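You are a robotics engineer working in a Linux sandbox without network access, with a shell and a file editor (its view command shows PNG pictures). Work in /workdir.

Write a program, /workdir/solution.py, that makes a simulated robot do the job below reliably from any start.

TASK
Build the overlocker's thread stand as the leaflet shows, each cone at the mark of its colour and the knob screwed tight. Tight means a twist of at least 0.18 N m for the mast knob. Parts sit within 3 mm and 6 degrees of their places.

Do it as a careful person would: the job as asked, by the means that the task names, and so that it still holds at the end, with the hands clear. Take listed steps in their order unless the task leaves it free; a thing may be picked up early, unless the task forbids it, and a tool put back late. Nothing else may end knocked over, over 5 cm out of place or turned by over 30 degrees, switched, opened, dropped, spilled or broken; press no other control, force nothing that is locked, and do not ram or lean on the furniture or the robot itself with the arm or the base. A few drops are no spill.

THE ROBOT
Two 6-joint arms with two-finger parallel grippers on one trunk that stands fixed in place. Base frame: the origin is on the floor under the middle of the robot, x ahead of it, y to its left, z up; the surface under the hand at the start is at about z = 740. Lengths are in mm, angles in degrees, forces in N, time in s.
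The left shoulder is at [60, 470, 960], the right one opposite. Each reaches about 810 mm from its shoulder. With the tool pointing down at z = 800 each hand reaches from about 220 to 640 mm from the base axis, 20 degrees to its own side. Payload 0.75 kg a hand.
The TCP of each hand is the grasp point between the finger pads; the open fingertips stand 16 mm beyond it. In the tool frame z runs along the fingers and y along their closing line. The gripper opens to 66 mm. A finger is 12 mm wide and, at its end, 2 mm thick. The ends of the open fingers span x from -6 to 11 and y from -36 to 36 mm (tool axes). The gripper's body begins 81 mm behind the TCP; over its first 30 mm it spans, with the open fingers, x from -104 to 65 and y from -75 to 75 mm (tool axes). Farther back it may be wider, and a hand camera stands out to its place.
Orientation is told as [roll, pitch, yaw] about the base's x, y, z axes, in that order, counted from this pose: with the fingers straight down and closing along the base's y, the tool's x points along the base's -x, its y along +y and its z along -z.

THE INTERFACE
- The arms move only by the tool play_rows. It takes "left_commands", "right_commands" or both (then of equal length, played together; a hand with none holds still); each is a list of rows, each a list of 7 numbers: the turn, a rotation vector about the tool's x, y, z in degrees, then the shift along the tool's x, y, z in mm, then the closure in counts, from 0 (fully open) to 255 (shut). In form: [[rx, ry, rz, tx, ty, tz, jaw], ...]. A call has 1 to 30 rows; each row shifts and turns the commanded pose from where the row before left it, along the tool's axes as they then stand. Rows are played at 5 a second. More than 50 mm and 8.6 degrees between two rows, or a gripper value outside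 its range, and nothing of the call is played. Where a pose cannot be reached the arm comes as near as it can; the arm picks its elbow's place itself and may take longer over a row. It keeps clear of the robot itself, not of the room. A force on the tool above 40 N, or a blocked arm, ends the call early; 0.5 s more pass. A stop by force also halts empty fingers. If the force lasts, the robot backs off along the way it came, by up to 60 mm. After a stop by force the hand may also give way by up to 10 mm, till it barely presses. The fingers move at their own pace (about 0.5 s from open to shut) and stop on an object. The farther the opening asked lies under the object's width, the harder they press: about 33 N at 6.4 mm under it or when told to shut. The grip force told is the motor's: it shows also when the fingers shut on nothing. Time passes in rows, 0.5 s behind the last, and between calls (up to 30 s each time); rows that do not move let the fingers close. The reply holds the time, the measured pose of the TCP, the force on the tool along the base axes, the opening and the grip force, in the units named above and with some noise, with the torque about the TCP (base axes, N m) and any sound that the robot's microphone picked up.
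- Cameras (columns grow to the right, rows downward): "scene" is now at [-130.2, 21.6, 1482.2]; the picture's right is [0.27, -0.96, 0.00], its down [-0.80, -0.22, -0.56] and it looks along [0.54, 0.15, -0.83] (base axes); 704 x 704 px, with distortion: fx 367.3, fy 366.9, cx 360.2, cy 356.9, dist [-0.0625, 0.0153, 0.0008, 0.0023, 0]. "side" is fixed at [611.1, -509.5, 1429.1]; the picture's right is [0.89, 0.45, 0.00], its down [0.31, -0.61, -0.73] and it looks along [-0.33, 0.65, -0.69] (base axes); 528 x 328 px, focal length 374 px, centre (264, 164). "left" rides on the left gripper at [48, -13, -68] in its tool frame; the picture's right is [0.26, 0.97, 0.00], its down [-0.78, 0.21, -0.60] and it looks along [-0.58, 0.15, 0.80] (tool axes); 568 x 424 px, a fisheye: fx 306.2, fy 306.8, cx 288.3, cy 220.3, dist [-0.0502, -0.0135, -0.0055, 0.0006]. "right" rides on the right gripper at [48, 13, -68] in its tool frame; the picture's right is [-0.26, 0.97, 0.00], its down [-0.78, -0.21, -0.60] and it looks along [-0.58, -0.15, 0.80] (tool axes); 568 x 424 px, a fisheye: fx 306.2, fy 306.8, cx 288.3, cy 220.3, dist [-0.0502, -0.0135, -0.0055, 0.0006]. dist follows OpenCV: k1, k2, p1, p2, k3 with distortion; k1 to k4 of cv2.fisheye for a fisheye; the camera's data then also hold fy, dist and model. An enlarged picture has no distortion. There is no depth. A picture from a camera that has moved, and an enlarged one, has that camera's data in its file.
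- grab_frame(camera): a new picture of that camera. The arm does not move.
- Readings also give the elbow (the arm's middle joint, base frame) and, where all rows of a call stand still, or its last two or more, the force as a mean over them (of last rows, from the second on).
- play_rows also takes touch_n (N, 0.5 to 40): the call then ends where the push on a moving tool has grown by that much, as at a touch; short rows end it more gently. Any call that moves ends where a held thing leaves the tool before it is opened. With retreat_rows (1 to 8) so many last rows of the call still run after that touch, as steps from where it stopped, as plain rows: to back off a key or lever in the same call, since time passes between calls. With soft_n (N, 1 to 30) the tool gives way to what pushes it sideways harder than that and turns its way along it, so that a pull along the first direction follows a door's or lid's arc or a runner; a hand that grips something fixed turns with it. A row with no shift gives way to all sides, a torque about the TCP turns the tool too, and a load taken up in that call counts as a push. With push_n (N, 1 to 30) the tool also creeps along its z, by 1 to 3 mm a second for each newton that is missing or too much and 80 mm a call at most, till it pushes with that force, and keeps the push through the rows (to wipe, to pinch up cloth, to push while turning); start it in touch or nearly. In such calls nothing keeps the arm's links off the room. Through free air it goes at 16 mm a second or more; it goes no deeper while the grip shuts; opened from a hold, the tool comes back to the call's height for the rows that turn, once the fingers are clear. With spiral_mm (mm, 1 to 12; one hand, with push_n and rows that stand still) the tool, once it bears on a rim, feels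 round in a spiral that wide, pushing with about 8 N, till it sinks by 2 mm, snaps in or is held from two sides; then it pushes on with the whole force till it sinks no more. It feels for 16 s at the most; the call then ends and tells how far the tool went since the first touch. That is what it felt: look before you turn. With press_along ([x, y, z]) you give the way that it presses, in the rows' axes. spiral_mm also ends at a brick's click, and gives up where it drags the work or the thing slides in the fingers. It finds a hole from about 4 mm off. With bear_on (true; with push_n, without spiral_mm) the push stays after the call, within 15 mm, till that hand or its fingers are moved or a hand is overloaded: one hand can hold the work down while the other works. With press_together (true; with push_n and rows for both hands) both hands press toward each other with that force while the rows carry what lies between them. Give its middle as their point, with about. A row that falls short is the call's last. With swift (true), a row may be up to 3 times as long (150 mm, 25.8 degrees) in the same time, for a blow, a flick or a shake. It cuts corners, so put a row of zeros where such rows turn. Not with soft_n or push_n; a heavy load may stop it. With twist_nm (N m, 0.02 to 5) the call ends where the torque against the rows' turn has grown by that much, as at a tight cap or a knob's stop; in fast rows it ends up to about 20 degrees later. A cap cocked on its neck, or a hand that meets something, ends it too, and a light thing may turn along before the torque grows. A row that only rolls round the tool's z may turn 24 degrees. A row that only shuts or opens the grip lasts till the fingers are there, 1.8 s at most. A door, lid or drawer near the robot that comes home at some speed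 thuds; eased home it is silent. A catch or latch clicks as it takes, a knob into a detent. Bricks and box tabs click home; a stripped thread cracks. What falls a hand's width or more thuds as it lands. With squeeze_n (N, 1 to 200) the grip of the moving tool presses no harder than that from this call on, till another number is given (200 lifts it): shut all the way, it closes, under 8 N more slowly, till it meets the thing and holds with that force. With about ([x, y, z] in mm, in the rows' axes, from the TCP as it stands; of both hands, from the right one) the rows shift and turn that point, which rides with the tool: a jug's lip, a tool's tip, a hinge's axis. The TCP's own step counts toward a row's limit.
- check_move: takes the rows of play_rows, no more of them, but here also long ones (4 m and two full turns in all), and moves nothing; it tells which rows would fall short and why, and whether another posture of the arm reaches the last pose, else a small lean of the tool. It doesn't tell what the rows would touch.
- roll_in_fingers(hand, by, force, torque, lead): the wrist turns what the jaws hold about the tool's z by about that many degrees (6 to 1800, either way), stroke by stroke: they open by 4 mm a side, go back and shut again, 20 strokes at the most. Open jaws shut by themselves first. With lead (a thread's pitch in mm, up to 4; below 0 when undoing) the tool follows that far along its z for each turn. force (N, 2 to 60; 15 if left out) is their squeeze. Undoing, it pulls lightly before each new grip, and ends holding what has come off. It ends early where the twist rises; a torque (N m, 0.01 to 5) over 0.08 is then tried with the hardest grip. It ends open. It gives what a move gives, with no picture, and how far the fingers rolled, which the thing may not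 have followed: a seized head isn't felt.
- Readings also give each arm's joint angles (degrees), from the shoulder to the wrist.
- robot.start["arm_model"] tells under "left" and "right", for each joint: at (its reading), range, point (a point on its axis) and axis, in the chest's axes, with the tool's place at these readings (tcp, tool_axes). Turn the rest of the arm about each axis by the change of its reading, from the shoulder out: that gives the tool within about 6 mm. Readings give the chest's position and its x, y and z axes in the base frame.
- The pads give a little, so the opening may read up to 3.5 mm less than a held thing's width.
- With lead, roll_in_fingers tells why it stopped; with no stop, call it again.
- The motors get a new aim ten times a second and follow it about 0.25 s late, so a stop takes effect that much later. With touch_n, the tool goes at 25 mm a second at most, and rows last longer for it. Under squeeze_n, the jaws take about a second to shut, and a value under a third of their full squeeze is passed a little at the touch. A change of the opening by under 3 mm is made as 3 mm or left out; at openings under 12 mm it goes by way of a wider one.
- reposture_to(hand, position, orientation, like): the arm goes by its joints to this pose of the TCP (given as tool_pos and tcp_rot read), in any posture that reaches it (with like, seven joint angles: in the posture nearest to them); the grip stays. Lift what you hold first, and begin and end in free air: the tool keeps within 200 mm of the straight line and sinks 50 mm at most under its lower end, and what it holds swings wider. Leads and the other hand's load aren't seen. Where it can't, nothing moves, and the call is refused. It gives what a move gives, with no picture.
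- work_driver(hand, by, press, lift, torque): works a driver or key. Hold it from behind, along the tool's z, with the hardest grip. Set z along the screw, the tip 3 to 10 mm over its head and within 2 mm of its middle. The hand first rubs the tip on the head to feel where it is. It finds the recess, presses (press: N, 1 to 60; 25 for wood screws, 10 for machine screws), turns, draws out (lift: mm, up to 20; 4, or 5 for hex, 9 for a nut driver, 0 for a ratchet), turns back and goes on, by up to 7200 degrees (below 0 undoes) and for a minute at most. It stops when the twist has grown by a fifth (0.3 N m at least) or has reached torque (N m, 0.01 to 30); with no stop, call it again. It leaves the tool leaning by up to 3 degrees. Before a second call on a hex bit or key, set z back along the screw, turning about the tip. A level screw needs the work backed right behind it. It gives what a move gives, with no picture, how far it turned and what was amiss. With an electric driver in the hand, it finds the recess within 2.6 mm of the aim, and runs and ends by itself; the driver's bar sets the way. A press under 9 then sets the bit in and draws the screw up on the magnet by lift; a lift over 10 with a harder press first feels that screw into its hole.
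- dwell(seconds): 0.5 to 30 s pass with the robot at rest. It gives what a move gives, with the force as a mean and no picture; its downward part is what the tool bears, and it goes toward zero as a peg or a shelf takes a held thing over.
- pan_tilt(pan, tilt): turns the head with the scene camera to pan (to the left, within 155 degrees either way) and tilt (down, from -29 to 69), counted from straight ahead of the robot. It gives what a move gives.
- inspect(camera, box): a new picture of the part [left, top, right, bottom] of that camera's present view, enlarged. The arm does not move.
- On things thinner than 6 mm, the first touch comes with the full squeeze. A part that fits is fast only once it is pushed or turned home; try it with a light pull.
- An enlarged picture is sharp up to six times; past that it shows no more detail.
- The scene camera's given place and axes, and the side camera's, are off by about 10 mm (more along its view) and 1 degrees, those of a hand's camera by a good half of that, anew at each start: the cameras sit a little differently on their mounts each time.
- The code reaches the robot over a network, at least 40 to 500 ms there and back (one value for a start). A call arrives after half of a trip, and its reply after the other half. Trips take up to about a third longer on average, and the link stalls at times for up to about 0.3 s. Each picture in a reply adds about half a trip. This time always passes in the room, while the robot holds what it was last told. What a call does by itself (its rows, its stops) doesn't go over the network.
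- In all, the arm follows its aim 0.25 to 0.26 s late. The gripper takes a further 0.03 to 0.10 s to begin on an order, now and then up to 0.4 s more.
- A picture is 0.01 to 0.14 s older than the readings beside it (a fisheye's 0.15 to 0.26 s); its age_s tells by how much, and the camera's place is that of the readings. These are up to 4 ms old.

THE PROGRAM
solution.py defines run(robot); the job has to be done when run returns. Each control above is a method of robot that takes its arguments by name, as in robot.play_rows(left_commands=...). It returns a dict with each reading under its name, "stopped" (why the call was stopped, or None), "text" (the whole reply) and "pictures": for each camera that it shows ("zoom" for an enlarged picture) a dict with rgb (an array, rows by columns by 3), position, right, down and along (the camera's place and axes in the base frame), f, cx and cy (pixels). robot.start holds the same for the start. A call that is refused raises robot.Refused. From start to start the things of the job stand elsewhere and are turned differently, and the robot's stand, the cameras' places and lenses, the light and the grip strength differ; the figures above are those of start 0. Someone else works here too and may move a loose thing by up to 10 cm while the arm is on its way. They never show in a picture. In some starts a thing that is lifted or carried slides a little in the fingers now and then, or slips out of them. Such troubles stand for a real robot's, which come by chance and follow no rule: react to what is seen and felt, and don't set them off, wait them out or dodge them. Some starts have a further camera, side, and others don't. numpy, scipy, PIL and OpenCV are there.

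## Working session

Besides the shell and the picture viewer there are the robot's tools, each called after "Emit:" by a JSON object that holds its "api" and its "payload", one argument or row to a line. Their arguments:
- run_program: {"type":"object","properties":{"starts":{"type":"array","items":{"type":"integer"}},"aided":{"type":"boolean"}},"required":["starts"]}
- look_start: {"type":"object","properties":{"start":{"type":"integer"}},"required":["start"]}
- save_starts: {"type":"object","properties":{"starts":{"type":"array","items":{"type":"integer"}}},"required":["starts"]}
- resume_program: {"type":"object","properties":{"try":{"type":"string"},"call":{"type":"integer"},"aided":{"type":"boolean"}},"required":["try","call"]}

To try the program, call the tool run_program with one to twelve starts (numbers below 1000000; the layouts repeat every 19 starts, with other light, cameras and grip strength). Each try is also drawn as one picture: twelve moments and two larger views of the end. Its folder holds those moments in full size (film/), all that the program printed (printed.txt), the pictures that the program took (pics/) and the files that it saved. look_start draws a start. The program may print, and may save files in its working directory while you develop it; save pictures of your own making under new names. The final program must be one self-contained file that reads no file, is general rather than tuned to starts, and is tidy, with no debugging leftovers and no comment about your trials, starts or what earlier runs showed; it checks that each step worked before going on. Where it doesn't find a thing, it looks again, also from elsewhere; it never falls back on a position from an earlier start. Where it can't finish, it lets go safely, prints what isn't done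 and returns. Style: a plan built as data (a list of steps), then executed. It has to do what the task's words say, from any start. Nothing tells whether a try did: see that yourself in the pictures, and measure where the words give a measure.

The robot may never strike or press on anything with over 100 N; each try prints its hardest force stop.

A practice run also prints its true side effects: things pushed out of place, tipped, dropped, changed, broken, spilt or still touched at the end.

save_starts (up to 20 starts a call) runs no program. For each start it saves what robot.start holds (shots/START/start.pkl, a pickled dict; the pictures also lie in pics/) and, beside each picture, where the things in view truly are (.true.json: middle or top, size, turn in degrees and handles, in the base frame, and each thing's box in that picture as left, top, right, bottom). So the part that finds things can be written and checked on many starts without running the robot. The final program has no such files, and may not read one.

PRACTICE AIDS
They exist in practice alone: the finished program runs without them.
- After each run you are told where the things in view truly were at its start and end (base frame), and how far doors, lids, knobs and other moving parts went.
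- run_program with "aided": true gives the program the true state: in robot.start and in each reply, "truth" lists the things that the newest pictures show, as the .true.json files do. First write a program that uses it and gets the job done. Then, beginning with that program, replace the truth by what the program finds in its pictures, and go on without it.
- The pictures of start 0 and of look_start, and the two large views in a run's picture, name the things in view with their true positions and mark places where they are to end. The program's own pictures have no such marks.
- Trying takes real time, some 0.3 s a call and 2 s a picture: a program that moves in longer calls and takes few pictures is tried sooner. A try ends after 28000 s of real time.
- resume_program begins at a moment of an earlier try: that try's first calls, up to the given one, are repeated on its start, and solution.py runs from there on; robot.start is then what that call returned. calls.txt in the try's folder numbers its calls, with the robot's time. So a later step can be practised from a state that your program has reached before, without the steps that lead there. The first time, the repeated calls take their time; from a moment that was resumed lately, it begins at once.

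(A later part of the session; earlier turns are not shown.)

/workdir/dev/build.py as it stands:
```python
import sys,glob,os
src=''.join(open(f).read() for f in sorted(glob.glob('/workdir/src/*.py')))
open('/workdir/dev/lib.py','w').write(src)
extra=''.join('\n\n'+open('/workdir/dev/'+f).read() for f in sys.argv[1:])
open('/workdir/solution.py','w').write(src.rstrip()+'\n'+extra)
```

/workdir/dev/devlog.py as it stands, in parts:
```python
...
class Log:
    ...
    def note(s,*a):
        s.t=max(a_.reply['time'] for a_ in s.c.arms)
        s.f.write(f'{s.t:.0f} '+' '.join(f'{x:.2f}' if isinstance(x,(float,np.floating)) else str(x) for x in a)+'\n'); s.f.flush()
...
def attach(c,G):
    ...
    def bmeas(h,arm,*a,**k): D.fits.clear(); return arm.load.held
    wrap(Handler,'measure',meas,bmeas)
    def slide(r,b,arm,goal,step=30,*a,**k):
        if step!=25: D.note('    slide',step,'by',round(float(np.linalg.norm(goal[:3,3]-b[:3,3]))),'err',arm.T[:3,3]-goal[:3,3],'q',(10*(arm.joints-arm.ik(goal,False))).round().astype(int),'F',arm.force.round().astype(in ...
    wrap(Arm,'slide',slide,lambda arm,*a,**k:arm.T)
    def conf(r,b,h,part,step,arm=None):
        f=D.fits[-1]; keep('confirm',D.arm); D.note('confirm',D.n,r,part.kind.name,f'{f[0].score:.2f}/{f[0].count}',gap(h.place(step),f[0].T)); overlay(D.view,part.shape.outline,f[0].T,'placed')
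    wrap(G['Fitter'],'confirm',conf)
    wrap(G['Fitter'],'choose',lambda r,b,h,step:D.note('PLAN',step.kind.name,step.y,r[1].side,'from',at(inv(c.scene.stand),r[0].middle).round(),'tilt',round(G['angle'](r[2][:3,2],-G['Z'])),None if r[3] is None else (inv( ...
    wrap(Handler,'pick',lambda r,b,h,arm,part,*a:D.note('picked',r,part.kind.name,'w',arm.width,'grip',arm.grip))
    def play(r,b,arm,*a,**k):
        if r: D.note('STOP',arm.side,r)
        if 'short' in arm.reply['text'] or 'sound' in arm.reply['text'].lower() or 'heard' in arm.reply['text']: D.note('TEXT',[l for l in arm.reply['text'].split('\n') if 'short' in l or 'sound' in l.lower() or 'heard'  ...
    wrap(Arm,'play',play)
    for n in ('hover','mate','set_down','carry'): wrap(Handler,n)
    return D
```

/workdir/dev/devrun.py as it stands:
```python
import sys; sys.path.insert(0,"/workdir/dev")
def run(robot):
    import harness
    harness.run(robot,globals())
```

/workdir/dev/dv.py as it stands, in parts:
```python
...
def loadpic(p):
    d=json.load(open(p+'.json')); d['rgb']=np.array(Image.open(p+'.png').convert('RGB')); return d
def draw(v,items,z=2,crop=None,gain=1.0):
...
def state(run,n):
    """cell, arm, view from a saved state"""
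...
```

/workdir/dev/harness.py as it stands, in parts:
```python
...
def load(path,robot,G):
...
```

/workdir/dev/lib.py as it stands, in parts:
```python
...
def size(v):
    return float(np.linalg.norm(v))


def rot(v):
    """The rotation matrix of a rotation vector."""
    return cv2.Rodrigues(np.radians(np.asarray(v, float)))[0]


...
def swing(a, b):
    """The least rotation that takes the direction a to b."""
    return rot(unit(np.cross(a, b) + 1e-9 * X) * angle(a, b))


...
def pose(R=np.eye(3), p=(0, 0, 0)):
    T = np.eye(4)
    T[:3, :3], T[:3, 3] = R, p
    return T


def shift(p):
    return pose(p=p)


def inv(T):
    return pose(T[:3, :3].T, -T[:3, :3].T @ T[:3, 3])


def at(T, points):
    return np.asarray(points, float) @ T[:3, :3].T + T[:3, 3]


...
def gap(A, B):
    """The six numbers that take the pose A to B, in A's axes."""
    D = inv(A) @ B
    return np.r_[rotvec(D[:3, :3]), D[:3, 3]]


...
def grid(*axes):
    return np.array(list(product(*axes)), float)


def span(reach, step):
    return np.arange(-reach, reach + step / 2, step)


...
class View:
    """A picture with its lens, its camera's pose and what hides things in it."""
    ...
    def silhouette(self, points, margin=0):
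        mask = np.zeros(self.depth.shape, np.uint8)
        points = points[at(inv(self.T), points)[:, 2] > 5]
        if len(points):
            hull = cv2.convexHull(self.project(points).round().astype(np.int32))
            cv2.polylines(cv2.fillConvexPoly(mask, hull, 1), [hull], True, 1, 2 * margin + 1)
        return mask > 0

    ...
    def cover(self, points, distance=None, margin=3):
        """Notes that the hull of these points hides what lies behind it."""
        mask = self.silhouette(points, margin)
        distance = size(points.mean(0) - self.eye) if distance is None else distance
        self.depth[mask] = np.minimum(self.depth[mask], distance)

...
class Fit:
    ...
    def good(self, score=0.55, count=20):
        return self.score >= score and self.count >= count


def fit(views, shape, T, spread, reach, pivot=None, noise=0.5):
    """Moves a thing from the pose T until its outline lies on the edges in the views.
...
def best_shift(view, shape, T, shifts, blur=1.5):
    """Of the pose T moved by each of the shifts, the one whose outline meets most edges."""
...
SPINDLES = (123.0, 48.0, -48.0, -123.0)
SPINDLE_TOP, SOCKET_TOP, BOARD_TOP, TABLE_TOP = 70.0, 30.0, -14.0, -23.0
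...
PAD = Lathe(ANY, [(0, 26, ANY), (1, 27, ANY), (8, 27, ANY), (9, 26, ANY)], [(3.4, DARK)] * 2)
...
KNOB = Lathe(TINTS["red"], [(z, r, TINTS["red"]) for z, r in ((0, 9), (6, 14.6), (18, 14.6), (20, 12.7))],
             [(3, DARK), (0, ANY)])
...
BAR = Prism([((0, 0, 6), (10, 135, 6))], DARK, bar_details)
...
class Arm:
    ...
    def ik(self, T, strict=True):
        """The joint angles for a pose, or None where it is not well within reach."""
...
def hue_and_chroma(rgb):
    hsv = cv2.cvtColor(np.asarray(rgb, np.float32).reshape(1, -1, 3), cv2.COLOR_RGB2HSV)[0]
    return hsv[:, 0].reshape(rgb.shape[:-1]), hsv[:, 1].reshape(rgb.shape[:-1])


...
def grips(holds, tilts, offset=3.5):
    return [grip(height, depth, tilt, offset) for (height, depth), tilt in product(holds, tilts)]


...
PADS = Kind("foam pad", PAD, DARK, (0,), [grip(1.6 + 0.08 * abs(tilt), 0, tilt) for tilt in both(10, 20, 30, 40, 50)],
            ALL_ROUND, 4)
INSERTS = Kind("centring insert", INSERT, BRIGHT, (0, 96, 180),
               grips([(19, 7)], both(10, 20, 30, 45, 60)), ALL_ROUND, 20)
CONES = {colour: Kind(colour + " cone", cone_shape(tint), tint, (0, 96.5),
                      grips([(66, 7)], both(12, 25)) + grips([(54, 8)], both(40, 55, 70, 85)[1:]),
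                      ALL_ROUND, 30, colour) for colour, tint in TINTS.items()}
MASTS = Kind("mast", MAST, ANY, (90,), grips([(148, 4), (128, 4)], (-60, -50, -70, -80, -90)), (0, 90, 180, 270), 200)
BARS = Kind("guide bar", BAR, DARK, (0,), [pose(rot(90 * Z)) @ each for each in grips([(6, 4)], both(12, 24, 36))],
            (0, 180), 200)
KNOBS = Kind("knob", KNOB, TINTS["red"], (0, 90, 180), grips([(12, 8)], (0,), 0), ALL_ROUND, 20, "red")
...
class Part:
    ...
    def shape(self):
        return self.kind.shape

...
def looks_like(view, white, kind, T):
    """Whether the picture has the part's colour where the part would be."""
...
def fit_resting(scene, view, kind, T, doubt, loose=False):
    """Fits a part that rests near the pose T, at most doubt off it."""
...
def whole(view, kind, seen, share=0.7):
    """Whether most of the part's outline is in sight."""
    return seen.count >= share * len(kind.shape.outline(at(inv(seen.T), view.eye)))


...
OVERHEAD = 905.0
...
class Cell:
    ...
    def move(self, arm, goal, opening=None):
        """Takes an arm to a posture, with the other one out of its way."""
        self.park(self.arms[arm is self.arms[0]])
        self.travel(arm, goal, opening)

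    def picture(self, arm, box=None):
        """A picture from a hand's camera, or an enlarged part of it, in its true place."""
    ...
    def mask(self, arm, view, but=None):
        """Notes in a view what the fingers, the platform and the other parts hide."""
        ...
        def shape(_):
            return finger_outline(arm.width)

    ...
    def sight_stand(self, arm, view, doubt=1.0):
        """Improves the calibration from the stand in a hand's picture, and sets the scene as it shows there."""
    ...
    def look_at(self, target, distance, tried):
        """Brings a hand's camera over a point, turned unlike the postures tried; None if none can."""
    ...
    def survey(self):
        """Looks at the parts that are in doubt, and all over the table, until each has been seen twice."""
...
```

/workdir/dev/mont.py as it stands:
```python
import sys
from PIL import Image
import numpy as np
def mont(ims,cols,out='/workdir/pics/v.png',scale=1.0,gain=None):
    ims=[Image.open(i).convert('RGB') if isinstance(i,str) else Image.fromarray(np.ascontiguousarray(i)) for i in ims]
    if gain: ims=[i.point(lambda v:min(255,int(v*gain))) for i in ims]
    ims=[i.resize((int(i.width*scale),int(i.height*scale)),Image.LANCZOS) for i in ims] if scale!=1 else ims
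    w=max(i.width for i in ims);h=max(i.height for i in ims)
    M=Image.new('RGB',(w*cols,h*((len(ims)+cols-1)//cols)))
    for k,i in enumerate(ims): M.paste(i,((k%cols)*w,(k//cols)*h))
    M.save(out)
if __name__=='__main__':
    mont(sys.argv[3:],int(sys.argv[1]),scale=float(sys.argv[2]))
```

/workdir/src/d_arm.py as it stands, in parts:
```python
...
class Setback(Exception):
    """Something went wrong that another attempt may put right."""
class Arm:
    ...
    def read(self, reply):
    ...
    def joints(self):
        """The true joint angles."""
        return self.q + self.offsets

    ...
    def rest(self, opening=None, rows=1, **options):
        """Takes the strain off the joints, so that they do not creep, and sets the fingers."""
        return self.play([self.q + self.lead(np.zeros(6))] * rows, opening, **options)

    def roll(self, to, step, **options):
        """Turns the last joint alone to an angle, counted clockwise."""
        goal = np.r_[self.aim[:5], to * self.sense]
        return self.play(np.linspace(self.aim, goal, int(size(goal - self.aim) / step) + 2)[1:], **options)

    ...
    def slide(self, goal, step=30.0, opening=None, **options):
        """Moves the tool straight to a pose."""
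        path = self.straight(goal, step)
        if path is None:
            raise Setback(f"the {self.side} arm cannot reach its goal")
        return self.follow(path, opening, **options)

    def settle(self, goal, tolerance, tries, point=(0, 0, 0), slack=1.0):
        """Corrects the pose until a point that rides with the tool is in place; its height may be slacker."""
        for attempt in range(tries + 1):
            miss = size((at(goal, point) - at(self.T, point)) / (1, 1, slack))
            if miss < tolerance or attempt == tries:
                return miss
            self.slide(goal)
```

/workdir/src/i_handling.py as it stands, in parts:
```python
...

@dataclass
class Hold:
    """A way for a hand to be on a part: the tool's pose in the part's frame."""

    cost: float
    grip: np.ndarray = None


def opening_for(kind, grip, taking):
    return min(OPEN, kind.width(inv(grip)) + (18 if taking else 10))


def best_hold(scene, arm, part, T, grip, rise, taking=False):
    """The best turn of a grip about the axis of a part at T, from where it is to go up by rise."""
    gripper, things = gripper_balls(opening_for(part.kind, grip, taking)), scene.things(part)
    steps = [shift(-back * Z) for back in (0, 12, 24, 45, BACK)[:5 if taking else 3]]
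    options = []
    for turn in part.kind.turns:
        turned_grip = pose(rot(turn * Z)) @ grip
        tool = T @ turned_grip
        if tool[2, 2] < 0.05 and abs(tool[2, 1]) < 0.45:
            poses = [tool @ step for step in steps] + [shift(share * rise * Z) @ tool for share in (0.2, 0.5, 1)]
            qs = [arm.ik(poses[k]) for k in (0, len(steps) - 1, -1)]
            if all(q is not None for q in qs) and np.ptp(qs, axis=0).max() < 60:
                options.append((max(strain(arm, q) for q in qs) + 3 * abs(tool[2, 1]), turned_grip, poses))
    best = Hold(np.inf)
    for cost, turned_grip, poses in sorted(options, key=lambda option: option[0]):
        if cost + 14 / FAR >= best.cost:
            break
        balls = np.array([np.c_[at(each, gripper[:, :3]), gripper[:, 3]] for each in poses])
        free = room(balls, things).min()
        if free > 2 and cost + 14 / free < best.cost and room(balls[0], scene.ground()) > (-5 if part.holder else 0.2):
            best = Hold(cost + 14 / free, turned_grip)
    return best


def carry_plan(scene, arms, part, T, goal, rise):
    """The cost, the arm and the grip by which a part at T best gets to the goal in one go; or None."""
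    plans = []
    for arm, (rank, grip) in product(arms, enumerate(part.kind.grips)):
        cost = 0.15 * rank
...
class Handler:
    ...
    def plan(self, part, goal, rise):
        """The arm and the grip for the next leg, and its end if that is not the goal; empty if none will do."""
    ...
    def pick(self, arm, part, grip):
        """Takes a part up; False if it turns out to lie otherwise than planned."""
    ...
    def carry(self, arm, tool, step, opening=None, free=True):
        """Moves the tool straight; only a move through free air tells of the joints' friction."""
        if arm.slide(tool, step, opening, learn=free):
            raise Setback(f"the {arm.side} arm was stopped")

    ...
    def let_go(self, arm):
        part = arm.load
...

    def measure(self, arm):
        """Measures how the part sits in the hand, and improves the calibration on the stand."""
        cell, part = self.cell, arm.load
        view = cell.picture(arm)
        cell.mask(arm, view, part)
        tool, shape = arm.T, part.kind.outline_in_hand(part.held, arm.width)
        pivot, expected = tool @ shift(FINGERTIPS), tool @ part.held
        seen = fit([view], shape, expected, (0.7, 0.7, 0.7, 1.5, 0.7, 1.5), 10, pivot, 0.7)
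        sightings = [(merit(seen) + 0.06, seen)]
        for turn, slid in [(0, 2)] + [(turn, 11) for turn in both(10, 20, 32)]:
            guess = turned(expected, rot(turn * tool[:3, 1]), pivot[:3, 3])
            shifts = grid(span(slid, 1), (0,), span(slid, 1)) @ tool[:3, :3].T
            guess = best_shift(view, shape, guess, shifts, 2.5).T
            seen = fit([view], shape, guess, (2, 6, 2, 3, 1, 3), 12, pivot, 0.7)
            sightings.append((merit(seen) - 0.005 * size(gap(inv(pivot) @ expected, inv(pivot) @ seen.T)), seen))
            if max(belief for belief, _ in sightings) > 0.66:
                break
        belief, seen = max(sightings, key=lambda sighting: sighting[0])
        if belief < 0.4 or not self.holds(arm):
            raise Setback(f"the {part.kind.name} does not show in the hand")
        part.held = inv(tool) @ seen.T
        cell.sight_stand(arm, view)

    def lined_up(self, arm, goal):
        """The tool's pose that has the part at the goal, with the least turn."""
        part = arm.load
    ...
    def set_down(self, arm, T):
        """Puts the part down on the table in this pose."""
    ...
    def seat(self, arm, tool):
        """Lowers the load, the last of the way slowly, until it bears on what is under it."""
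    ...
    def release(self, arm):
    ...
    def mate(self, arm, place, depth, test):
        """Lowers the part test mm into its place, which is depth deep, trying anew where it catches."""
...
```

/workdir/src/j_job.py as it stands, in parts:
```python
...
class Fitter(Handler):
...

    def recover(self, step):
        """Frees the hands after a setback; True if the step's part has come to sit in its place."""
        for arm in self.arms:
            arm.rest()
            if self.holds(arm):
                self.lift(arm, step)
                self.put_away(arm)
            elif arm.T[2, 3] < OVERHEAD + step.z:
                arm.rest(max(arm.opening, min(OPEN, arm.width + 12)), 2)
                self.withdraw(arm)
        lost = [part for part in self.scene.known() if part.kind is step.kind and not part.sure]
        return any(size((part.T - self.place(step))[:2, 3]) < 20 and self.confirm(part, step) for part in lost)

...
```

```bash
cd /workdir/dev; cat > /tmp/a.py <<'E'
import sys; sys.path.insert(0,'/workdir/dev')
from dv import *
ims=[]
for run,n,name in (('010_start22',16,'blue cone'),('010_start22',17,'blue cone'),('010_start22',24,'blue cone'),('010_start22',36,'blue cone'),('010_start22',18,'guide bar'),('010_start22',25,'blue cone')):
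    c,a,v=state(run,n); p=[p for p in c.scene.parts if p.kind.name==name][0]
    c.mask(a,v,p); s=fit_resting(c.scene,v,p.kind,p.T,5)
    pts=at(s.T,p.shape.hull); pts=pts.mean(0)+.72*(pts-pts.mean(0)); ins=v.silhouette(pts)
    h,ch=hue_and_chroma(v.rgb[ins]/c.whites[a])
    print(n,name,s.score,s.count,whole(v,p.kind,s,.75),looks_like(v,c.whites[a],p.kind,s.T),np.percentile(h,[20,50,80]),np.percentile(ch,[20,50,80]),np.median(v.rgb[ins],0),c.whites[a],np.median(v.rgb,(0,1)))
    ims.append(draw(v,[(p.shape.outline,s.T)],1))
Image.fromarray(np.vstack([np.hstack(ims[:3]),np.hstack(ims[3:])])).save('/workdir/pics/v.png')
E
python3 /tmp/a.py
```

```text
16 blue cone 0.9137931034482759 174 True True [222.82 223.37 223.96] [0.58 0.63 0.65] [ 42.77  60.68 101.93] [192.8  183.08 165.87] [78.79 76.08 72.21]
17 blue cone 0.9254658385093167 161 True False [ 43.09 209.85 224.54] [0.02 0.25 0.62] [ 58.49  80.31 128.5 ] [192.8  183.08 165.87] [110.93 109.46  98.06]
24 blue cone 0.9754601226993865 163 True False [ 46.07 181.33 222.07] [0.05 0.27 0.6 ] [42.3  55.9  78.51] [192.8  183.08 165.87] [98.96 96.5  87.22]
36 blue cone 0.9259259259259259 162 True False [ 47.56 106.11 223.72] [0.03 0.25 0.62] [ 51.    70.97 112.63] [192.8  183.08 165.87] [105.14 103.25  91.64]
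18 guide bar 0.6341463414634146 164 True False [224.28 229.94 232.25] [0.07 0.11 0.11] [87.51 84.81 84.44] [192.8  183.08 165.87] [119.1  117.28 104.76]Traceback (most recent call last):
  File "/tmp/a.py", line 8, in <module>
    h,ch=hue_and_chroma(v.rgb[ins]/c.whites[a])
         ~~~~~~~~~~~~~~^^^^^^^^^^^^^^^^^^^^^^^^
  File "/workdir/dev/lib.py", line 732, in hue_and_chroma
    hsv = cv2.cvtColor(np.asarray(rgb, np.float32).reshape(1, -1, 3), cv2.COLOR_RGB2HSV)[0]
          ~~~~~~~~~~~~^^^^^^^^^^^^^^^^^^^^^^^^^^^^^^^^^^^^^^^^^^^^^^^^^^^^^^^^^^^^^^^^^^
cv2.error: OpenCV(4.12.0) /io/opencv/modules/imgproc/src/color.cpp:199: error: (-215:Assertion failed) !_src.empty() in function 'cvtColor'
```

View /workdir/pics/v.png

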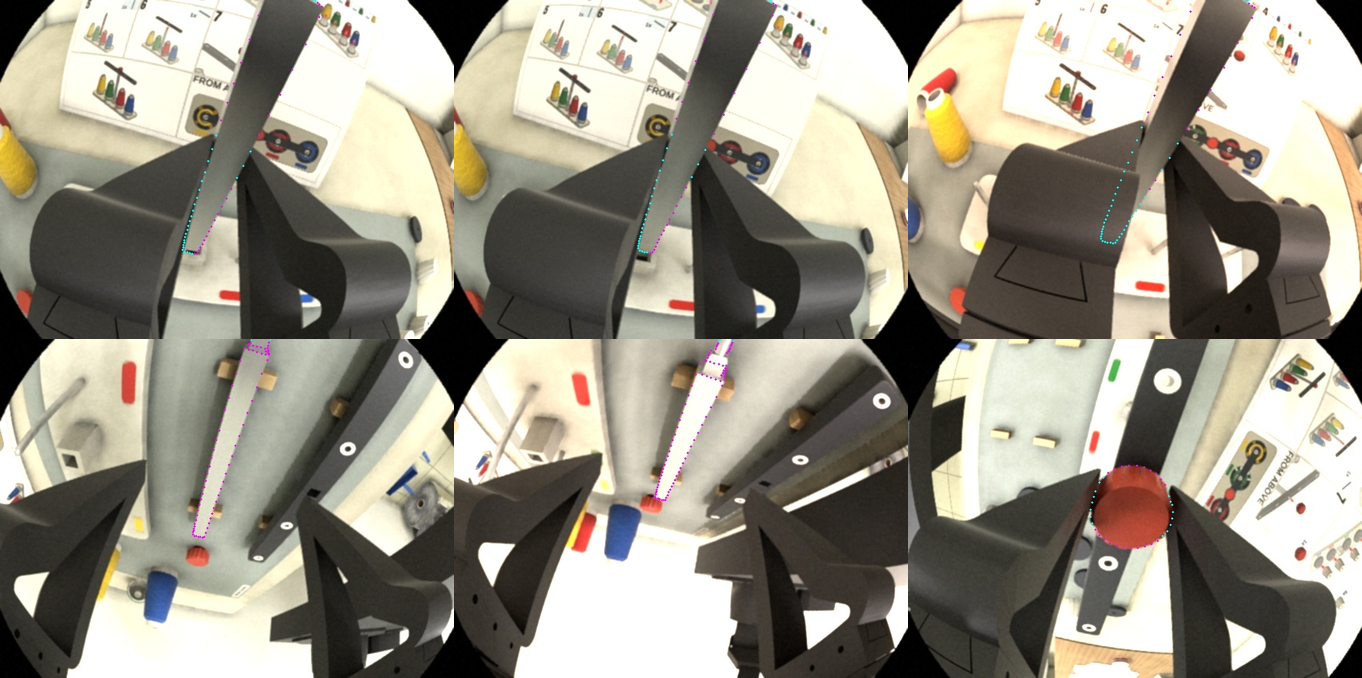

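```bash
cd /workdir/dev; ls ../runs/012_start9/pics | grep png | tail -42 | tr '\n' ' '; cat > /tmp/a.py <<'E'
import sys; sys.path.insert(0,'/workdir/dev')
from dv import *
c,a,v=state('012_start9',3)
fs=sorted(glob.glob('/workdir/runs/012_start9/pics/*_left.png'))[-36:]
lines=[l for l in open('/workdir/runs/012_start9/notes.txt') if "[([" in l]
p=a.load; bar=[p for p in c.scene.parts if p.kind is BARS][0]; ims=[]
for f,l in zip(fs,lines):
    tag=l.split()[1]
    if tag not in('back','shut','rest'): continue
    raw=loadpic(f[:-4]); v=View(raw); a.q=a.ik(v.told@inv(a.told_mount),strict=False); a.width=float(l.split(' w ')[1].split()[0]); v=View(raw,a.correction)
    c.mask(a,v,p); T=c.scene.stand@shift((0,0,202))
    s=fit([v],KNOB.outline,T,(1,1,3,.8,.8,6),14,noise=0.7)
    v.cover(at(s.T,KNOB.hull),0,4)
    T2=c.scene.stand@shift((0,0,190)); b=fit([v],BAR.outline,T2,(1,1,8,1.5,1.5,3),25,noise=0.8)
    print(tag,l.split('[(')[1][:24],f'{s.score:.2f}/{s.count}',gap(T,s.T).round(1),f'{b.score:.2f}/{b.count}',gap(T2,b.T).round(1))
    if tag!='shut': ims.append(draw(v,[(KNOB.outline,s.T),(BAR.outline,b.T)],1))
Image.fromarray(np.hstack([ims[0],ims[-2],ims[-1]])).save('/workdir/pics/v.png')
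E
python3 /tmp/a.py
```

```text
171_left.png 174_left.png 184_left.png 189_left.png 190_left.png 193_left.png 195_left.png 197_left.png 199_left.png 201_left.png 204_left.png 206_left.png 208_left.png 210_left.png 212_left.png 214_left.png 219_left.png 221_left.png 223_left.png 225_left.png 227_left.png 230_left.png 232_left.png 234_left.png 238_left.png 240_left.png 243_left.png 245_left.png 249_left.png 251_left.png 253_left.png 255_left.png 259_left.png 261_left.png 263_left.png 265_left.png back [507.0, 155.0, 981.0], - 0.72/36 [ 0.1  0.2 -0.   0.5 -0.4  7.2] 0.97/107 [ 0.1 -0.5 -0.4  0.8 -0.4  0.1]
shut [507.0, 155.0, 981.0], - 1.00/19 [ 0.1  0.1  0.   0.3 -0.2  8.2] 0.99/106 [ 0.  -0.5 -0.4  0.6 -0.3  1.2]
back [507.0, 155.0, 980.0], - 0.91/35 [ 0.1  0.2  0.   0.3 -0.2  6.3] 1.00/50 [ 0.1  0.1 -6.6 -0.6 -0.3 -1.4]
shut [508.0, 155.0, 980.0], - 0.95/21 [ 0.1  0.1  0.   0.2 -0.2  6. ] 1.00/48 [ 0.1  0.1 -6.6 -0.4 -0.3 -1.7]
back [507.0, 155.0, 979.0], 1 0.91/35 [ 0.   0.2  0.   0.5 -0.2  5.4] 0.98/50 [ 0.   0.1 -7.4 -0.3 -0.3 -1.5]
shut [507.0, 155.0, 979.0], 1 0.90/21 [ 0.2  0.4 -0.   0.9 -0.2  4.1] 1.00/48 [-0.1  0.2 -7.3  0.6 -0.7 -1.9]
back [507.0, 155.0, 978.0], 5 0.92/36 [ 0.1  0.2 -0.   0.4 -0.3  4.4] 1.00/50 [ 0.1  0.1 -6.7 -0.5 -0.5 -1.6]
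shut [507.0, 155.0, 978.0], 5 1.00/20 [ 0.1  0.2  0.   0.4 -0.3  4.1] 1.00/48 [ 0.1  0.  -6.5 -0.4 -0.6 -1.6]
back [507.0, 155.0, 977.0], 9 0.89/35 [ 0.1  0.1 -0.   0.5 -0.3  4. ] 0.25/48 [-0.1 -0.2 -0.6 -1.2 -0.1  2. ]
shut [507.0, 155.0, 977.0], 9 0.95/20 [ 0.2  0.2  0.   0.5 -0.5  3.7] 0.24/45 [ 0.  -0.1 -0.3 -0.8 -0.3  1.9]
back [507.0, 155.0, 976.0], 1 0.97/33 [ 0.1  0.1 -0.   0.4 -0.4  3. ] 0.30/54 [-0.  -0.  -0.1 -0.4 -0.4  0.9]
shut [508.0, 155.0, 976.0], 1 1.00/20 [ 0.2  0.2  0.   0.4 -0.1  2.9] 0.22/45 [-0.  -0.1 -0.  -0.6  0.   1.7]
back [507.0, 155.0, 975.0], - 0.89/38 [ 0.2  0.2 -0.   0.5 -0.4  1.8] 0.98/49 [ 0.1  0.1 -7.6 -0.3 -0.6 -1.6]
shut [507.0, 155.0, 976.0], - 1.00/26 [ 0.1  0.4  0.   1.1 -0.2  1.2] 0.98/48 [-0.1  0.2 -7.4  0.6 -0.5 -1.9]
rest [507.0, 154.0, 975.0], 1 1.00/25 [ 0.1  0.2  0.   0.7 -0.4  1.4] 0.57/135 [ 0.1  0.3 -6.6 -0.9 -0.2  0.3]
```

View /workdir/pics/v.png

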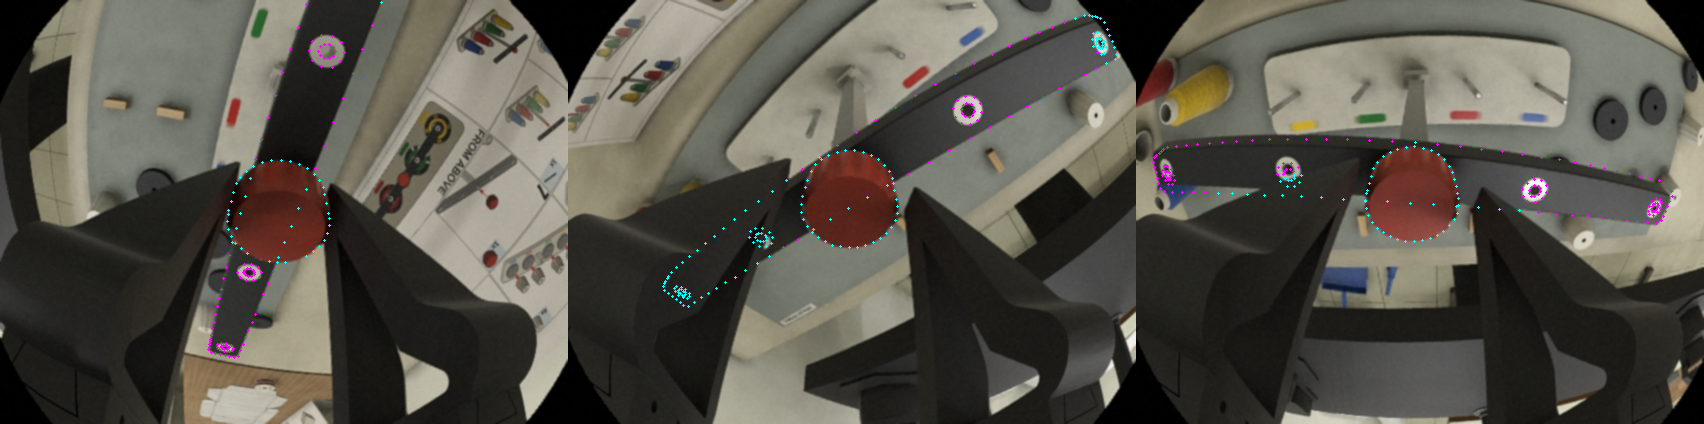

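Emit:
{"api": "resume_program", "payload": {
  "try": "010_start9",
  "call": 139,
  "aided": true
}}

```text
start 9: the program ran to its end; ended at 389 s after 80 calls; force stops 0; side effects: none; picture: runs/014_start9/film.png
truly, at the start (base frame, mm): foam pad middle [392.0, -13.0, 753.0], turned -67.0 degrees; centring insert middle [386.0, -223.0, 769.0], turned -84.0 degrees; yellow overlock cone middle [542.0, 395.0, 801.0], turned -90.0 degrees; foam pad middle [507.0, -155.0, 753.0], turned 100.0 degrees; centring insert middle [492.0, -254.0, 765.0], turned 104.0 degrees; green overlock cone middle [510.0, 637.0, 763.0], turned -8.0 degrees; foam pad middle [475.0, -80.0, 753.0], turned -90.0 degrees; centring insert middle [317.0, -60.0, 769.0], turned -90.0 degrees; red overlock cone middle [591.0, 498.0, 801.0], turned 19.0 degrees; foam pad middle [580.0, -249.0, 750.0], turned -12.0 degrees; centring insert middle [376.0, -154.0, 769.0], turned -170.0 degrees; blue overlock cone middle [443.0, 462.0, 801.0], turned 104.0 degrees; square mast middle [402.0, 154.0, 765.0], turned 177.0 degrees; thread guide bar middle [330.0, 155.0, 765.0], turned -90.0 degrees; mast knob middle [395.0, 332.0, 759.0], turned 139.0 degrees; thread stand board middle [442.0, 155.0, 749.0], turned -90.0 degrees
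truly, at the end (base frame, mm): foam pad middle [392.0, -13.0, 753.0], turned -67.0 degrees; centring insert middle [386.0, -223.0, 769.0], turned -84.0 degrees; yellow overlock cone middle [542.0, 395.0, 801.0], turned -90.0 degrees; foam pad middle [507.0, -155.0, 753.0], turned 100.0 degrees; centring insert middle [492.0, -254.0, 765.0], turned 104.0 degrees; green overlock cone middle [510.0, 637.0, 763.0], turned -8.0 degrees; foam pad middle [475.0, -80.0, 753.0], turned -90.0 degrees; centring insert middle [317.0, -60.0, 769.0], turned -90.0 degrees; red overlock cone middle [591.0, 498.0, 801.0], turned 19.0 degrees; foam pad middle [580.0, -249.0, 750.0], turned -12.0 degrees; centring insert middle [376.0, -154.0, 769.0], turned -170.0 degrees; blue overlock cone middle [443.0, 462.0, 801.0], turned 104.0 degrees; square mast middle [507.0, 157.0, 869.0], turned 0.0 degrees; thread guide bar middle [507.0, 160.0, 959.0], turned 89.0 degrees; mast knob middle [507.0, 160.0, 981.0], turned -66.0 degrees
the knob could not be fitted
```

```bash
cd /workdir; grep -v slide runs/014_start9/notes.txt | cut -c1-200
```

```text
276 STEP 14 call 139
276 PLAN knob 0 left from [-112.  181.   -5.] tilt 0 None
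282 observe 1 left target [ 0.3 -0.1  0.2  0.5 -3.9  0.3]
295 picked True knob w 29.10 grip 17.70
303 measure 2 knob w 29.10 moved [ 0.  -0.1  0.   0.4 -0.1 -1. ] scores ['0.95/22', '0.96/23'] stand 0.85/92 [ 0.4 -0.3  1.1] at [  5.4   2.1 226.3]
312 measure 3 knob w 28.80 moved [ 0.  -0.1  0.   0.3 -0.2 -0.9] scores ['1.00/21', '1.00/19'] stand 0.87/90 [-0.1 -0.3  0.7] at [  1.1   0.1 208.9]
315     roll 160.00 15 q5 -159.69 Tz 0.03
317 sight 4 knob 0.12/34 [-0.3  0.1  0.   0.1  0.4  0.3]
317 PRINT knob: the knob is not on its stud
326 observe 5 left knob:found[ -0.   5. 219.]/1
332 observe 6 left
332 !! choose no way to carry the knob
332 PRINT knob: no way to carry the knob
338 observe 7 left
338 !! choose no way to carry the knob
338 PRINT knob: no way to carry the knob
344 observe 8 left
344 !! choose no way to carry the knob
344 PRINT knob: no way to carry the knob
350 observe 9 left
350 !! choose no way to carry the knob
350 PRINT knob: no way to carry the knob
357 observe 10 left
357 !! choose no way to carry the knob
357 PRINT knob: no way to carry the knob
363 observe 11 left
363 !! choose no way to carry the knob
363 PRINT knob: no way to carry the knob
369 observe 12 left
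369 !! choose no way to carry the knob
369 PRINT knob: no way to carry the knob
375 observe 13 left
375 !! choose no way to carry the knob
375 PRINT knob: no way to carry the knob
380 observe 14 left
380 !! choose no way to carry the knob
380 PRINT knob: no way to carry the knob
384 GAVE UP the knob could not be fitted
389 cpu 7.72
```

```bash
cd /workdir; cat runs/014_start9/truth.txt | cut -c1-400 | tail -8; sed -n 1,30p runs/014_start9/notes.txt | cut -c1-160; cd dev; python3 -c "
from PIL import Image; import numpy as np
Image.fromarray(np.hstack([np.array(Image.open('/workdir/runs/014_start9/ov/'+f)) for f in ('003_held.jpg','004_placed.jpg')])).save('/workdir/pics/v.png')"
```

```text
#155 t=305.2 mas.knob[508, 157, 987]/3
#156 t=306.5 mas.knob[507, 156, 988]/3
#157 t=307.8 mas.knob[508, 155, 987]/2
#158 t=309.0 mas.knob[508, 155, 988]/3
#159 t=310.3 mas.knob[507, 155, 990]/3
#160 t=312.1 mas.knob[507, 155, 981]/0
#162 t=315.1 mas.knob[506, 157, 982]/1 squ.mast[506, 156, 871]/1 gui.bar[506, 157, 960]/1
#163 t=316.7 mas.knob[507, 160, 981]/2 squ.mast[507, 157, 869]/2 gui.bar[507, 160, 959]/2
276 STEP 14 call 139
276 PLAN knob 0 left from [-112.  181.   -5.] tilt 0 None
282 observe 1 left target [ 0.3 -0.1  0.2  0.5 -3.9  0.3]
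286     slide 20 by 54 err [-0.1 -2.8  1. ] q [  0  -3   2  11  -5 -14] F [2 1 6]
287     slide 30 by 6 err [-1.8 -1.4 -1.5] q [  0   2   1   9  -1 -14] F [-9  4  5]
289     slide 30 by 3 err [ 3.3 -2.4  5.8] q [ 1 -8 -3  3  3 -5] F [ 1  0 -9]
291     slide 5 by 16 err [-0.7 -1.3 -1.6] q [ 2  3 -1  1 -1 -4] F [ 4 -1  6]
292     slide 30 by 2 err [-1.3 -0.8  0.3] q [ 2 -2  3  1 -2 -5] F [  8  -3 -10]
293     slide 30 by 2 err [-1.1 -1.3 -0.1] q [ 1  0  1  4  0 -4] F [-10   5   4]
295 picked True knob w 29.10 grip 17.70
296     slide 12 by 35 err [ 1.9 -1.8  1.8] q [ 1 -2 -1  1 -3  1] F [  0  -1 -10]
303 measure 2 knob w 29.10 moved [ 0.  -0.1  0.   0.4 -0.1 -1. ] scores ['0.95/22', '0.96/23'] stand 0.85/92 [ 0.4 -0.3  1.1] at [  5.4   2.1 226.3]
305     slide 6 by 8 err [ 1.5  1.9 -6.1] q [-1  7 -1 -4  2  3] F [ 29 -20   8]
306     slide 6 by 4 err [ 0.1  0.9 -2.4] q [-1 -2  9  0 -5  3] F [ 29 -19   9]
308     slide 30 by 2 err [ 1.   0.3 -2. ] q [-1 -1  6  0 -6  0] F [-18  12  -7]
309     slide 30 by 2 err [ 1.7 -0.1 -1.4] q [-1  6 -8 -1  3  0] F [-15  12  -6]
310     slide 30 by 2 err [0.8 0.2 1.1] q [ -1   5 -12   0   8   0] F [-6  4 -8]
312     slide 3 by 10 err [0.6 0.6 0.4] q [-1  5 -9 -1  7  1] F [ 29 -19   8]
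312 measure 3 knob w 28.80 moved [ 0.  -0.1  0.   0.3 -0.2 -0.9] scores ['1.00/21', '1.00/19'] stand 0.87/90 [-0.1 -0.3  0.7] at [  1.1   0.1 208.9]
315     roll 160.00 15 q5 -159.69 Tz 0.03
317 sight 4 knob 0.12/34 [-0.3  0.1  0.   0.1  0.4  0.3]
317 PRINT knob: the knob is not on its stud
321     slide 8 by 20 err [1.  0.5 0.9] q [ 0  1 -4 -2  1  3] F [-24  16 -10]
326 observe 5 left knob:found[ -0.   5. 219.]/1
332 observe 6 left
332 !! choose no way to carry the knob
332 PRINT knob: no way to carry the knob
338 observe 7 left
338 !! choose no way to carry the knob
338 PRINT knob: no way to carry the knob
```

View /workdir/pics/v.png

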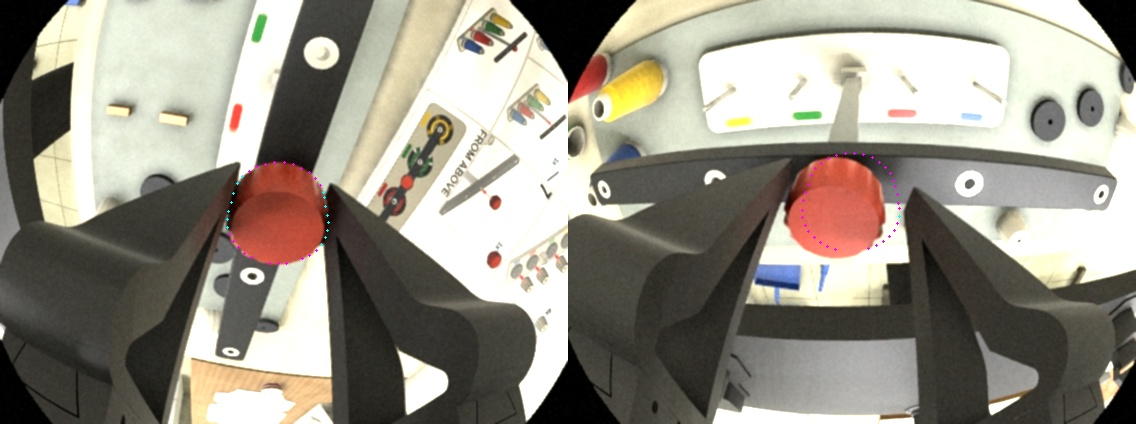

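```bash
cd /workdir/dev; python3 - <<'E'
def sub(p,a,b):
    p='/workdir/src/'+p; s=open(p).read(); assert s.count(a)==1,(p,a,s.count(a)); open(p,'w').write(s.replace(a,b))
p='/workdir/src/j_job.py'; s=open(p).read()
a=s.index("@dataclass\nclass Step"); b=s.index("    def recover(self, step):")
s=s[:a]+'''@dataclass
class Step:
    """A part goes down by depth to its place, y along the stand and z over its base.

    It has found its way in once it is test deep, and is to end within slack of its place.
    """

    kind: Kind
    y: float
    z: float
    depth: float
    test: float = 8.0
    slack: float = 3.0


BAR_STEP = Step(BARS, 0, 190, 23, 17, 8)


def plan_for(colours):
    """The leaflet's steps, for the colours of the marks at the spindles."""
    return ([Step(PADS, y, 0, SPINDLE_TOP) for y in SPINDLES]
            + [Step(INSERTS, y, PAD.height, SPINDLE_TOP - PAD.height) for y in SPINDLES]
            + [Step(CONES[colour], y, PAD.height, SPINDLE_TOP - PAD.height) for y, colour in zip(SPINDLES, colours)]
            + [Step(MASTS, 0, 0, SOCKET_TOP), BAR_STEP, Step(KNOBS, 0, 202, 11, 5.5)])


class Fitter(Handler):
    """Carries out the steps of the plan."""

    def __init__(self, cell):
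        super().__init__(cell)
        self.bar = next(part for part in self.scene.parts if part.kind is BARS)
        self.lean = np.zeros(3)

    def place(self, step):
        return self.scene.stand @ shift((0, step.y, step.z))

    def off_place(self, part, step):
        """Where a part is, seen from the step's place."""
        return (inv(self.place(step)) @ (part.holder.T @ part.held if part.holder else part.T))[:3, 3]

    def on_stud(self, part, step):
        x, y, z = self.off_place(part, step)
        return part.kind is KNOBS and np.hypot(x, y) < 9 and abs(z) < step.depth

    def advance(self, step):
        """Takes the step's part one leg on; True once it is in its place."""
        self.cell.survey()
        loose = [part for part in self.scene.parts if part.kind is step.kind and not part.placed]
        if self.on_stud(loose[0], step):
            return self.tighten(loose[0], step)
        part, arm, grip, via = self.choose(loose, step)
        if not self.pick(arm, part, grip):
            return False
        self.lift(arm, step)
        if via is not None:
            self.set_down(arm, via)
            return False
        self.mate(arm, lambda: self.place(step) @ shift(self.lean), step.depth, step.test)
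        if step.kind is KNOBS:
            arm.roll(STROKE, 15, twist_nm=SNUG)
            self.release(arm)
            return False
        self.seat(arm, self.lined_up(arm, self.place(step)))
        self.release(arm)
        return self.confirm(part, step, arm)

    def choose(self, loose, step):
        """One of the loose parts, and the arm, the grip and the stopover for its next leg."""
        for part in sorted(loose, key=lambda part: (size(self.off_place(part, step)[:2]) > 35,
                                                    size(part.middle - self.arms[0].shoulder))):
            leg = self.plan(part, self.place(step), step.depth + 14)
            if leg:
                return part, *leg
        for part in loose:
            part.sure = 1
        raise Setback("no way to carry it")

    def lift(self, arm, step):
        """Lifts the load off the table, or out of its place."""
        foot = self.off_place(arm.load, step)
        rise = step.depth + 14 - foot[2] if size(foot[:2]) < 20 else min(35, OVERHEAD - arm.T[2, 3])
        if rise > 0:
            self.carry(arm, shift(rise * Z) @ arm.T, 12, free=False)

    def measure(self, arm):
        """Also measures, for the knob, how far the mast's top leans in the play of its socket."""
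        view = super().measure(arm)
        if arm.load.kind is KNOBS:
            seen = self.sight(arm, self.bar, self.place(BAR_STEP), view)
            self.lean = gap(self.place(BAR_STEP), seen.T)[3:] * (1, 1, 0) * seen.good(0.7)
        return view

    def tighten(self, knob, step):
        """Turns the knob down its thread, stroke by stroke, until it is down and stands up to a firm twist."""
        arm = min(self.arms, key=lambda arm: size(knob.middle - arm.shoulder))
        over = arm.ik(shift(28 * Z) @ self.place(step) @ KNOBS.grips[0], strict=False)
        self.cell.move(arm, np.r_[over[:5], arm.joints[5]], CLEAR_OF_KNOB)
        arm.rest()
        resisted, restarts = False, 0
        for _ in range(18):
            self.locate_knob(arm, knob, step)
            if resisted and self.off_place(knob, step)[2] > 4 and restarts < 2:
                restarts += 1
                self.regrip(arm, knob, step, STROKE, 15)
                arm.roll(-STROKE, 15)
            else:
                self.regrip(arm, knob, step, -STROKE, 200 if resisted else 15)
                if resisted and "torque" in (arm.roll(70 - STROKE, 2, twist_nm=TIGHT) or ""):
                    return self.square_up(arm, step)
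            resisted = arm.roll(STROKE, 15, twist_nm=SNUG)
            arm.rest(CLEAR_OF_KNOB, 3)
            self.let_go(arm)
        raise Setback("it does not come tight")

    def locate_knob(self, arm, knob, step):
        seen = self.sight(arm, knob, self.place(step) @ shift(np.clip(self.off_place(knob, step)[2], 0, 6) * Z))
        if not seen.good(0.55, 12):
            knob.sure = 0
            raise Setback("it is not on its stud")
        knob.T = self.place(step) @ shift(np.clip(gap(self.place(step), seen.T)[3:], (-6, -6, 0), (6, 6, 7)))

    def regrip(self, arm, knob, step, turn, squeeze):
        """Turns the open fingers to the start of a stroke, and shuts them on the knob again."""
        arm.roll(turn, 23.5)
        upright = swing(arm.T[:3, 2], -Z) @ arm.T[:3, :3]
        arm.settle(pose(upright, at(knob.T, KNOBS.grips[0][:3, 3])), 1.5, 3, slack=2)
        self.take(arm, knob, squeeze)
        self.right_mast(arm, step, 1.8)

    def right_mast(self, arm, step, tolerance):
        """Sets the mast upright by the knob."""
        goal = self.place(step) @ shift(min(self.off_place(arm.load, step)[2], 6) * Z)
        arm.settle(self.lined_up(arm, goal), tolerance, 2, arm.load.held[:3, 3], slack=4, learn=False)

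    def square_up(self, arm, step):
        """Turns the mast and the bar back from the end of their play, lets go, and checks how they stand."""
        knob = arm.load
        arm.roll(arm.q[5] * arm.sense - PLAY, 2)
        self.right_mast(arm, step, 0.9)
        self.release(arm)
        arm.rest()
        bar = self.sight(arm, self.bar, self.place(BAR_STEP))
        askew = bar.good() and abs(gap(self.place(BAR_STEP), bar.T)[2]) > 5
        return not askew and self.confirm(knob, step, arm)

    def sight(self, arm, part, T, view=None):
        """Fits a part that should sit on the stand at T, or on a leaning mast near it, to a picture."""
        if view is None:
            view = self.cell.picture(arm)
            self.cell.sight_stand(arm, view)
        self.cell.mask(arm, view, part)
        starts = [T @ pose(rot(turn * Z)) for turn in (range(-10, 7, 2) if part.kind is BARS else (0,))]
        if part.kind in (BARS, KNOBS):
            shifts = grid(span(7, 1), span(7, 1), (0,))
            T = max((best_shift(view, part.shape.outline, start, shifts, 2.5) for start in starts), key=merit).T
        seen = fit([view], part.shape.outline, T, (2, 2, 3, 2, 2, 3), 10, noise=0.7)
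        return seen if looks_like(view, self.cell.whites[arm], part.kind, seen.T) else Fit(T)

    def confirm(self, part, step, arm=None):
        """Looks, if need be from several sides, whether the part sits in its place."""
        tried = []
        for _ in range(3):
            arm = arm or self.cell.look_at(at(self.place(step), part.shape.middle), 240, tried)
            if arm:
                arm.rest()
                seen = self.sight(arm, part, self.place(step))
                off = gap(self.place(step), seen.T)
                part.sure = 2 * seen.good(0.6)
                part.placed = part.sure > 0 and size(off[3:5]) < step.slack and abs(off[5]) < 3 and size(off[:2]) < 5
                if part.sure:
                    part.T = self.place(step) if part.placed else seen.T
                if part.placed:
                    break
            arm = None
        return part.placed

'''+s[b:]
s=s.replace("STROKE, SNUG, TIGHT, PLAY = 160.0, 0.2, 0.3, 7.0\n","STROKE, PLAY = 160.0, 7.0\nSNUG, TIGHT = 0.2, 0.3\nCLEAR_OF_KNOB = 48.0\n")
open(p,'w').write(s)
sub('i_handling.py','''        cell.sight_stand(arm, view)

    def lined_up''','''        cell.sight_stand(arm, view)
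        return view

    def lined_up''')
sub('d_arm.py','''point=(0, 0, 0), slack=1.0):''','''point=(0, 0, 0), slack=1.0, learn=True):''')
sub('d_arm.py','''            self.slide(goal)
''','''            self.slide(goal, learn=learn)
''')
p='/workdir/dev/devlog.py'; s=open(p).read()
s=s.replace("def sight(r,b,h,arm,part,T):","def sight(r,b,h,arm,part,T,*a):").replace("lambda r,b,h,step:D.note('PLAN'","lambda r,b,h,loose,step:D.note('PLAN'")
open(p,'w').write(s)
E
python3 build.py devrun.py; python3 -c "import lib"
```

```text
(no output)
```

Emit:
{"api": "resume_program", "payload": {
  "try": "010_start9",
  "call": 139,
  "aided": true
}}

```text
start 9: the program ran to its end; ended at 457 s after 95 calls; force stops 0; side effects: none; picture: runs/015_start9/film.png
truly, at the start (base frame, mm): foam pad middle [392.0, -13.0, 753.0], turned -67.0 degrees; centring insert middle [386.0, -223.0, 769.0], turned -84.0 degrees; yellow overlock cone middle [542.0, 395.0, 801.0], turned -90.0 degrees; foam pad middle [507.0, -155.0, 753.0], turned 100.0 degrees; centring insert middle [492.0, -254.0, 765.0], turned 104.0 degrees; green overlock cone middle [510.0, 637.0, 763.0], turned -8.0 degrees; foam pad middle [475.0, -80.0, 753.0], turned -90.0 degrees; centring insert middle [317.0, -60.0, 769.0], turned -90.0 degrees; red overlock cone middle [591.0, 498.0, 801.0], turned 19.0 degrees; foam pad middle [580.0, -249.0, 750.0], turned -12.0 degrees; centring insert middle [376.0, -154.0, 769.0], turned -170.0 degrees; blue overlock cone middle [443.0, 462.0, 801.0], turned 104.0 degrees; square mast middle [402.0, 154.0, 765.0], turned 177.0 degrees; thread guide bar middle [330.0, 155.0, 765.0], turned -90.0 degrees; mast knob middle [395.0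, 332.0, 759.0], turned 139.0 degrees; thread stand board middle [442.0, 155.0, 749.0], turned -90.0 degrees
truly, at the end (base frame, mm): foam pad middle [392.0, -13.0, 753.0], turned -67.0 degrees; centring insert middle [386.0, -223.0, 769.0], turned -84.0 degrees; yellow overlock cone middle [542.0, 395.0, 801.0], turned -90.0 degrees; foam pad middle [507.0, -155.0, 753.0], turned 100.0 degrees; centring insert middle [492.0, -254.0, 765.0], turned 104.0 degrees; green overlock cone middle [510.0, 637.0, 763.0], turned -8.0 degrees; foam pad middle [475.0, -80.0, 753.0], turned -90.0 degrees; centring insert middle [317.0, -60.0, 769.0], turned -90.0 degrees; red overlock cone middle [591.0, 498.0, 801.0], turned 19.0 degrees; foam pad middle [580.0, -249.0, 750.0], turned -12.0 degrees; centring insert middle [376.0, -154.0, 769.0], turned -170.0 degrees; blue overlock cone middle [443.0, 462.0, 801.0], turned 104.0 degrees; square mast middle [507.0, 155.0, 869.0], turned 2.0 degrees; thread guide bar middle [507.0, 155.0, 959.0], turned 88.0 degrees; mast knob middle [507.0, 155.0, 975.0], turned 12.0 degrees
```

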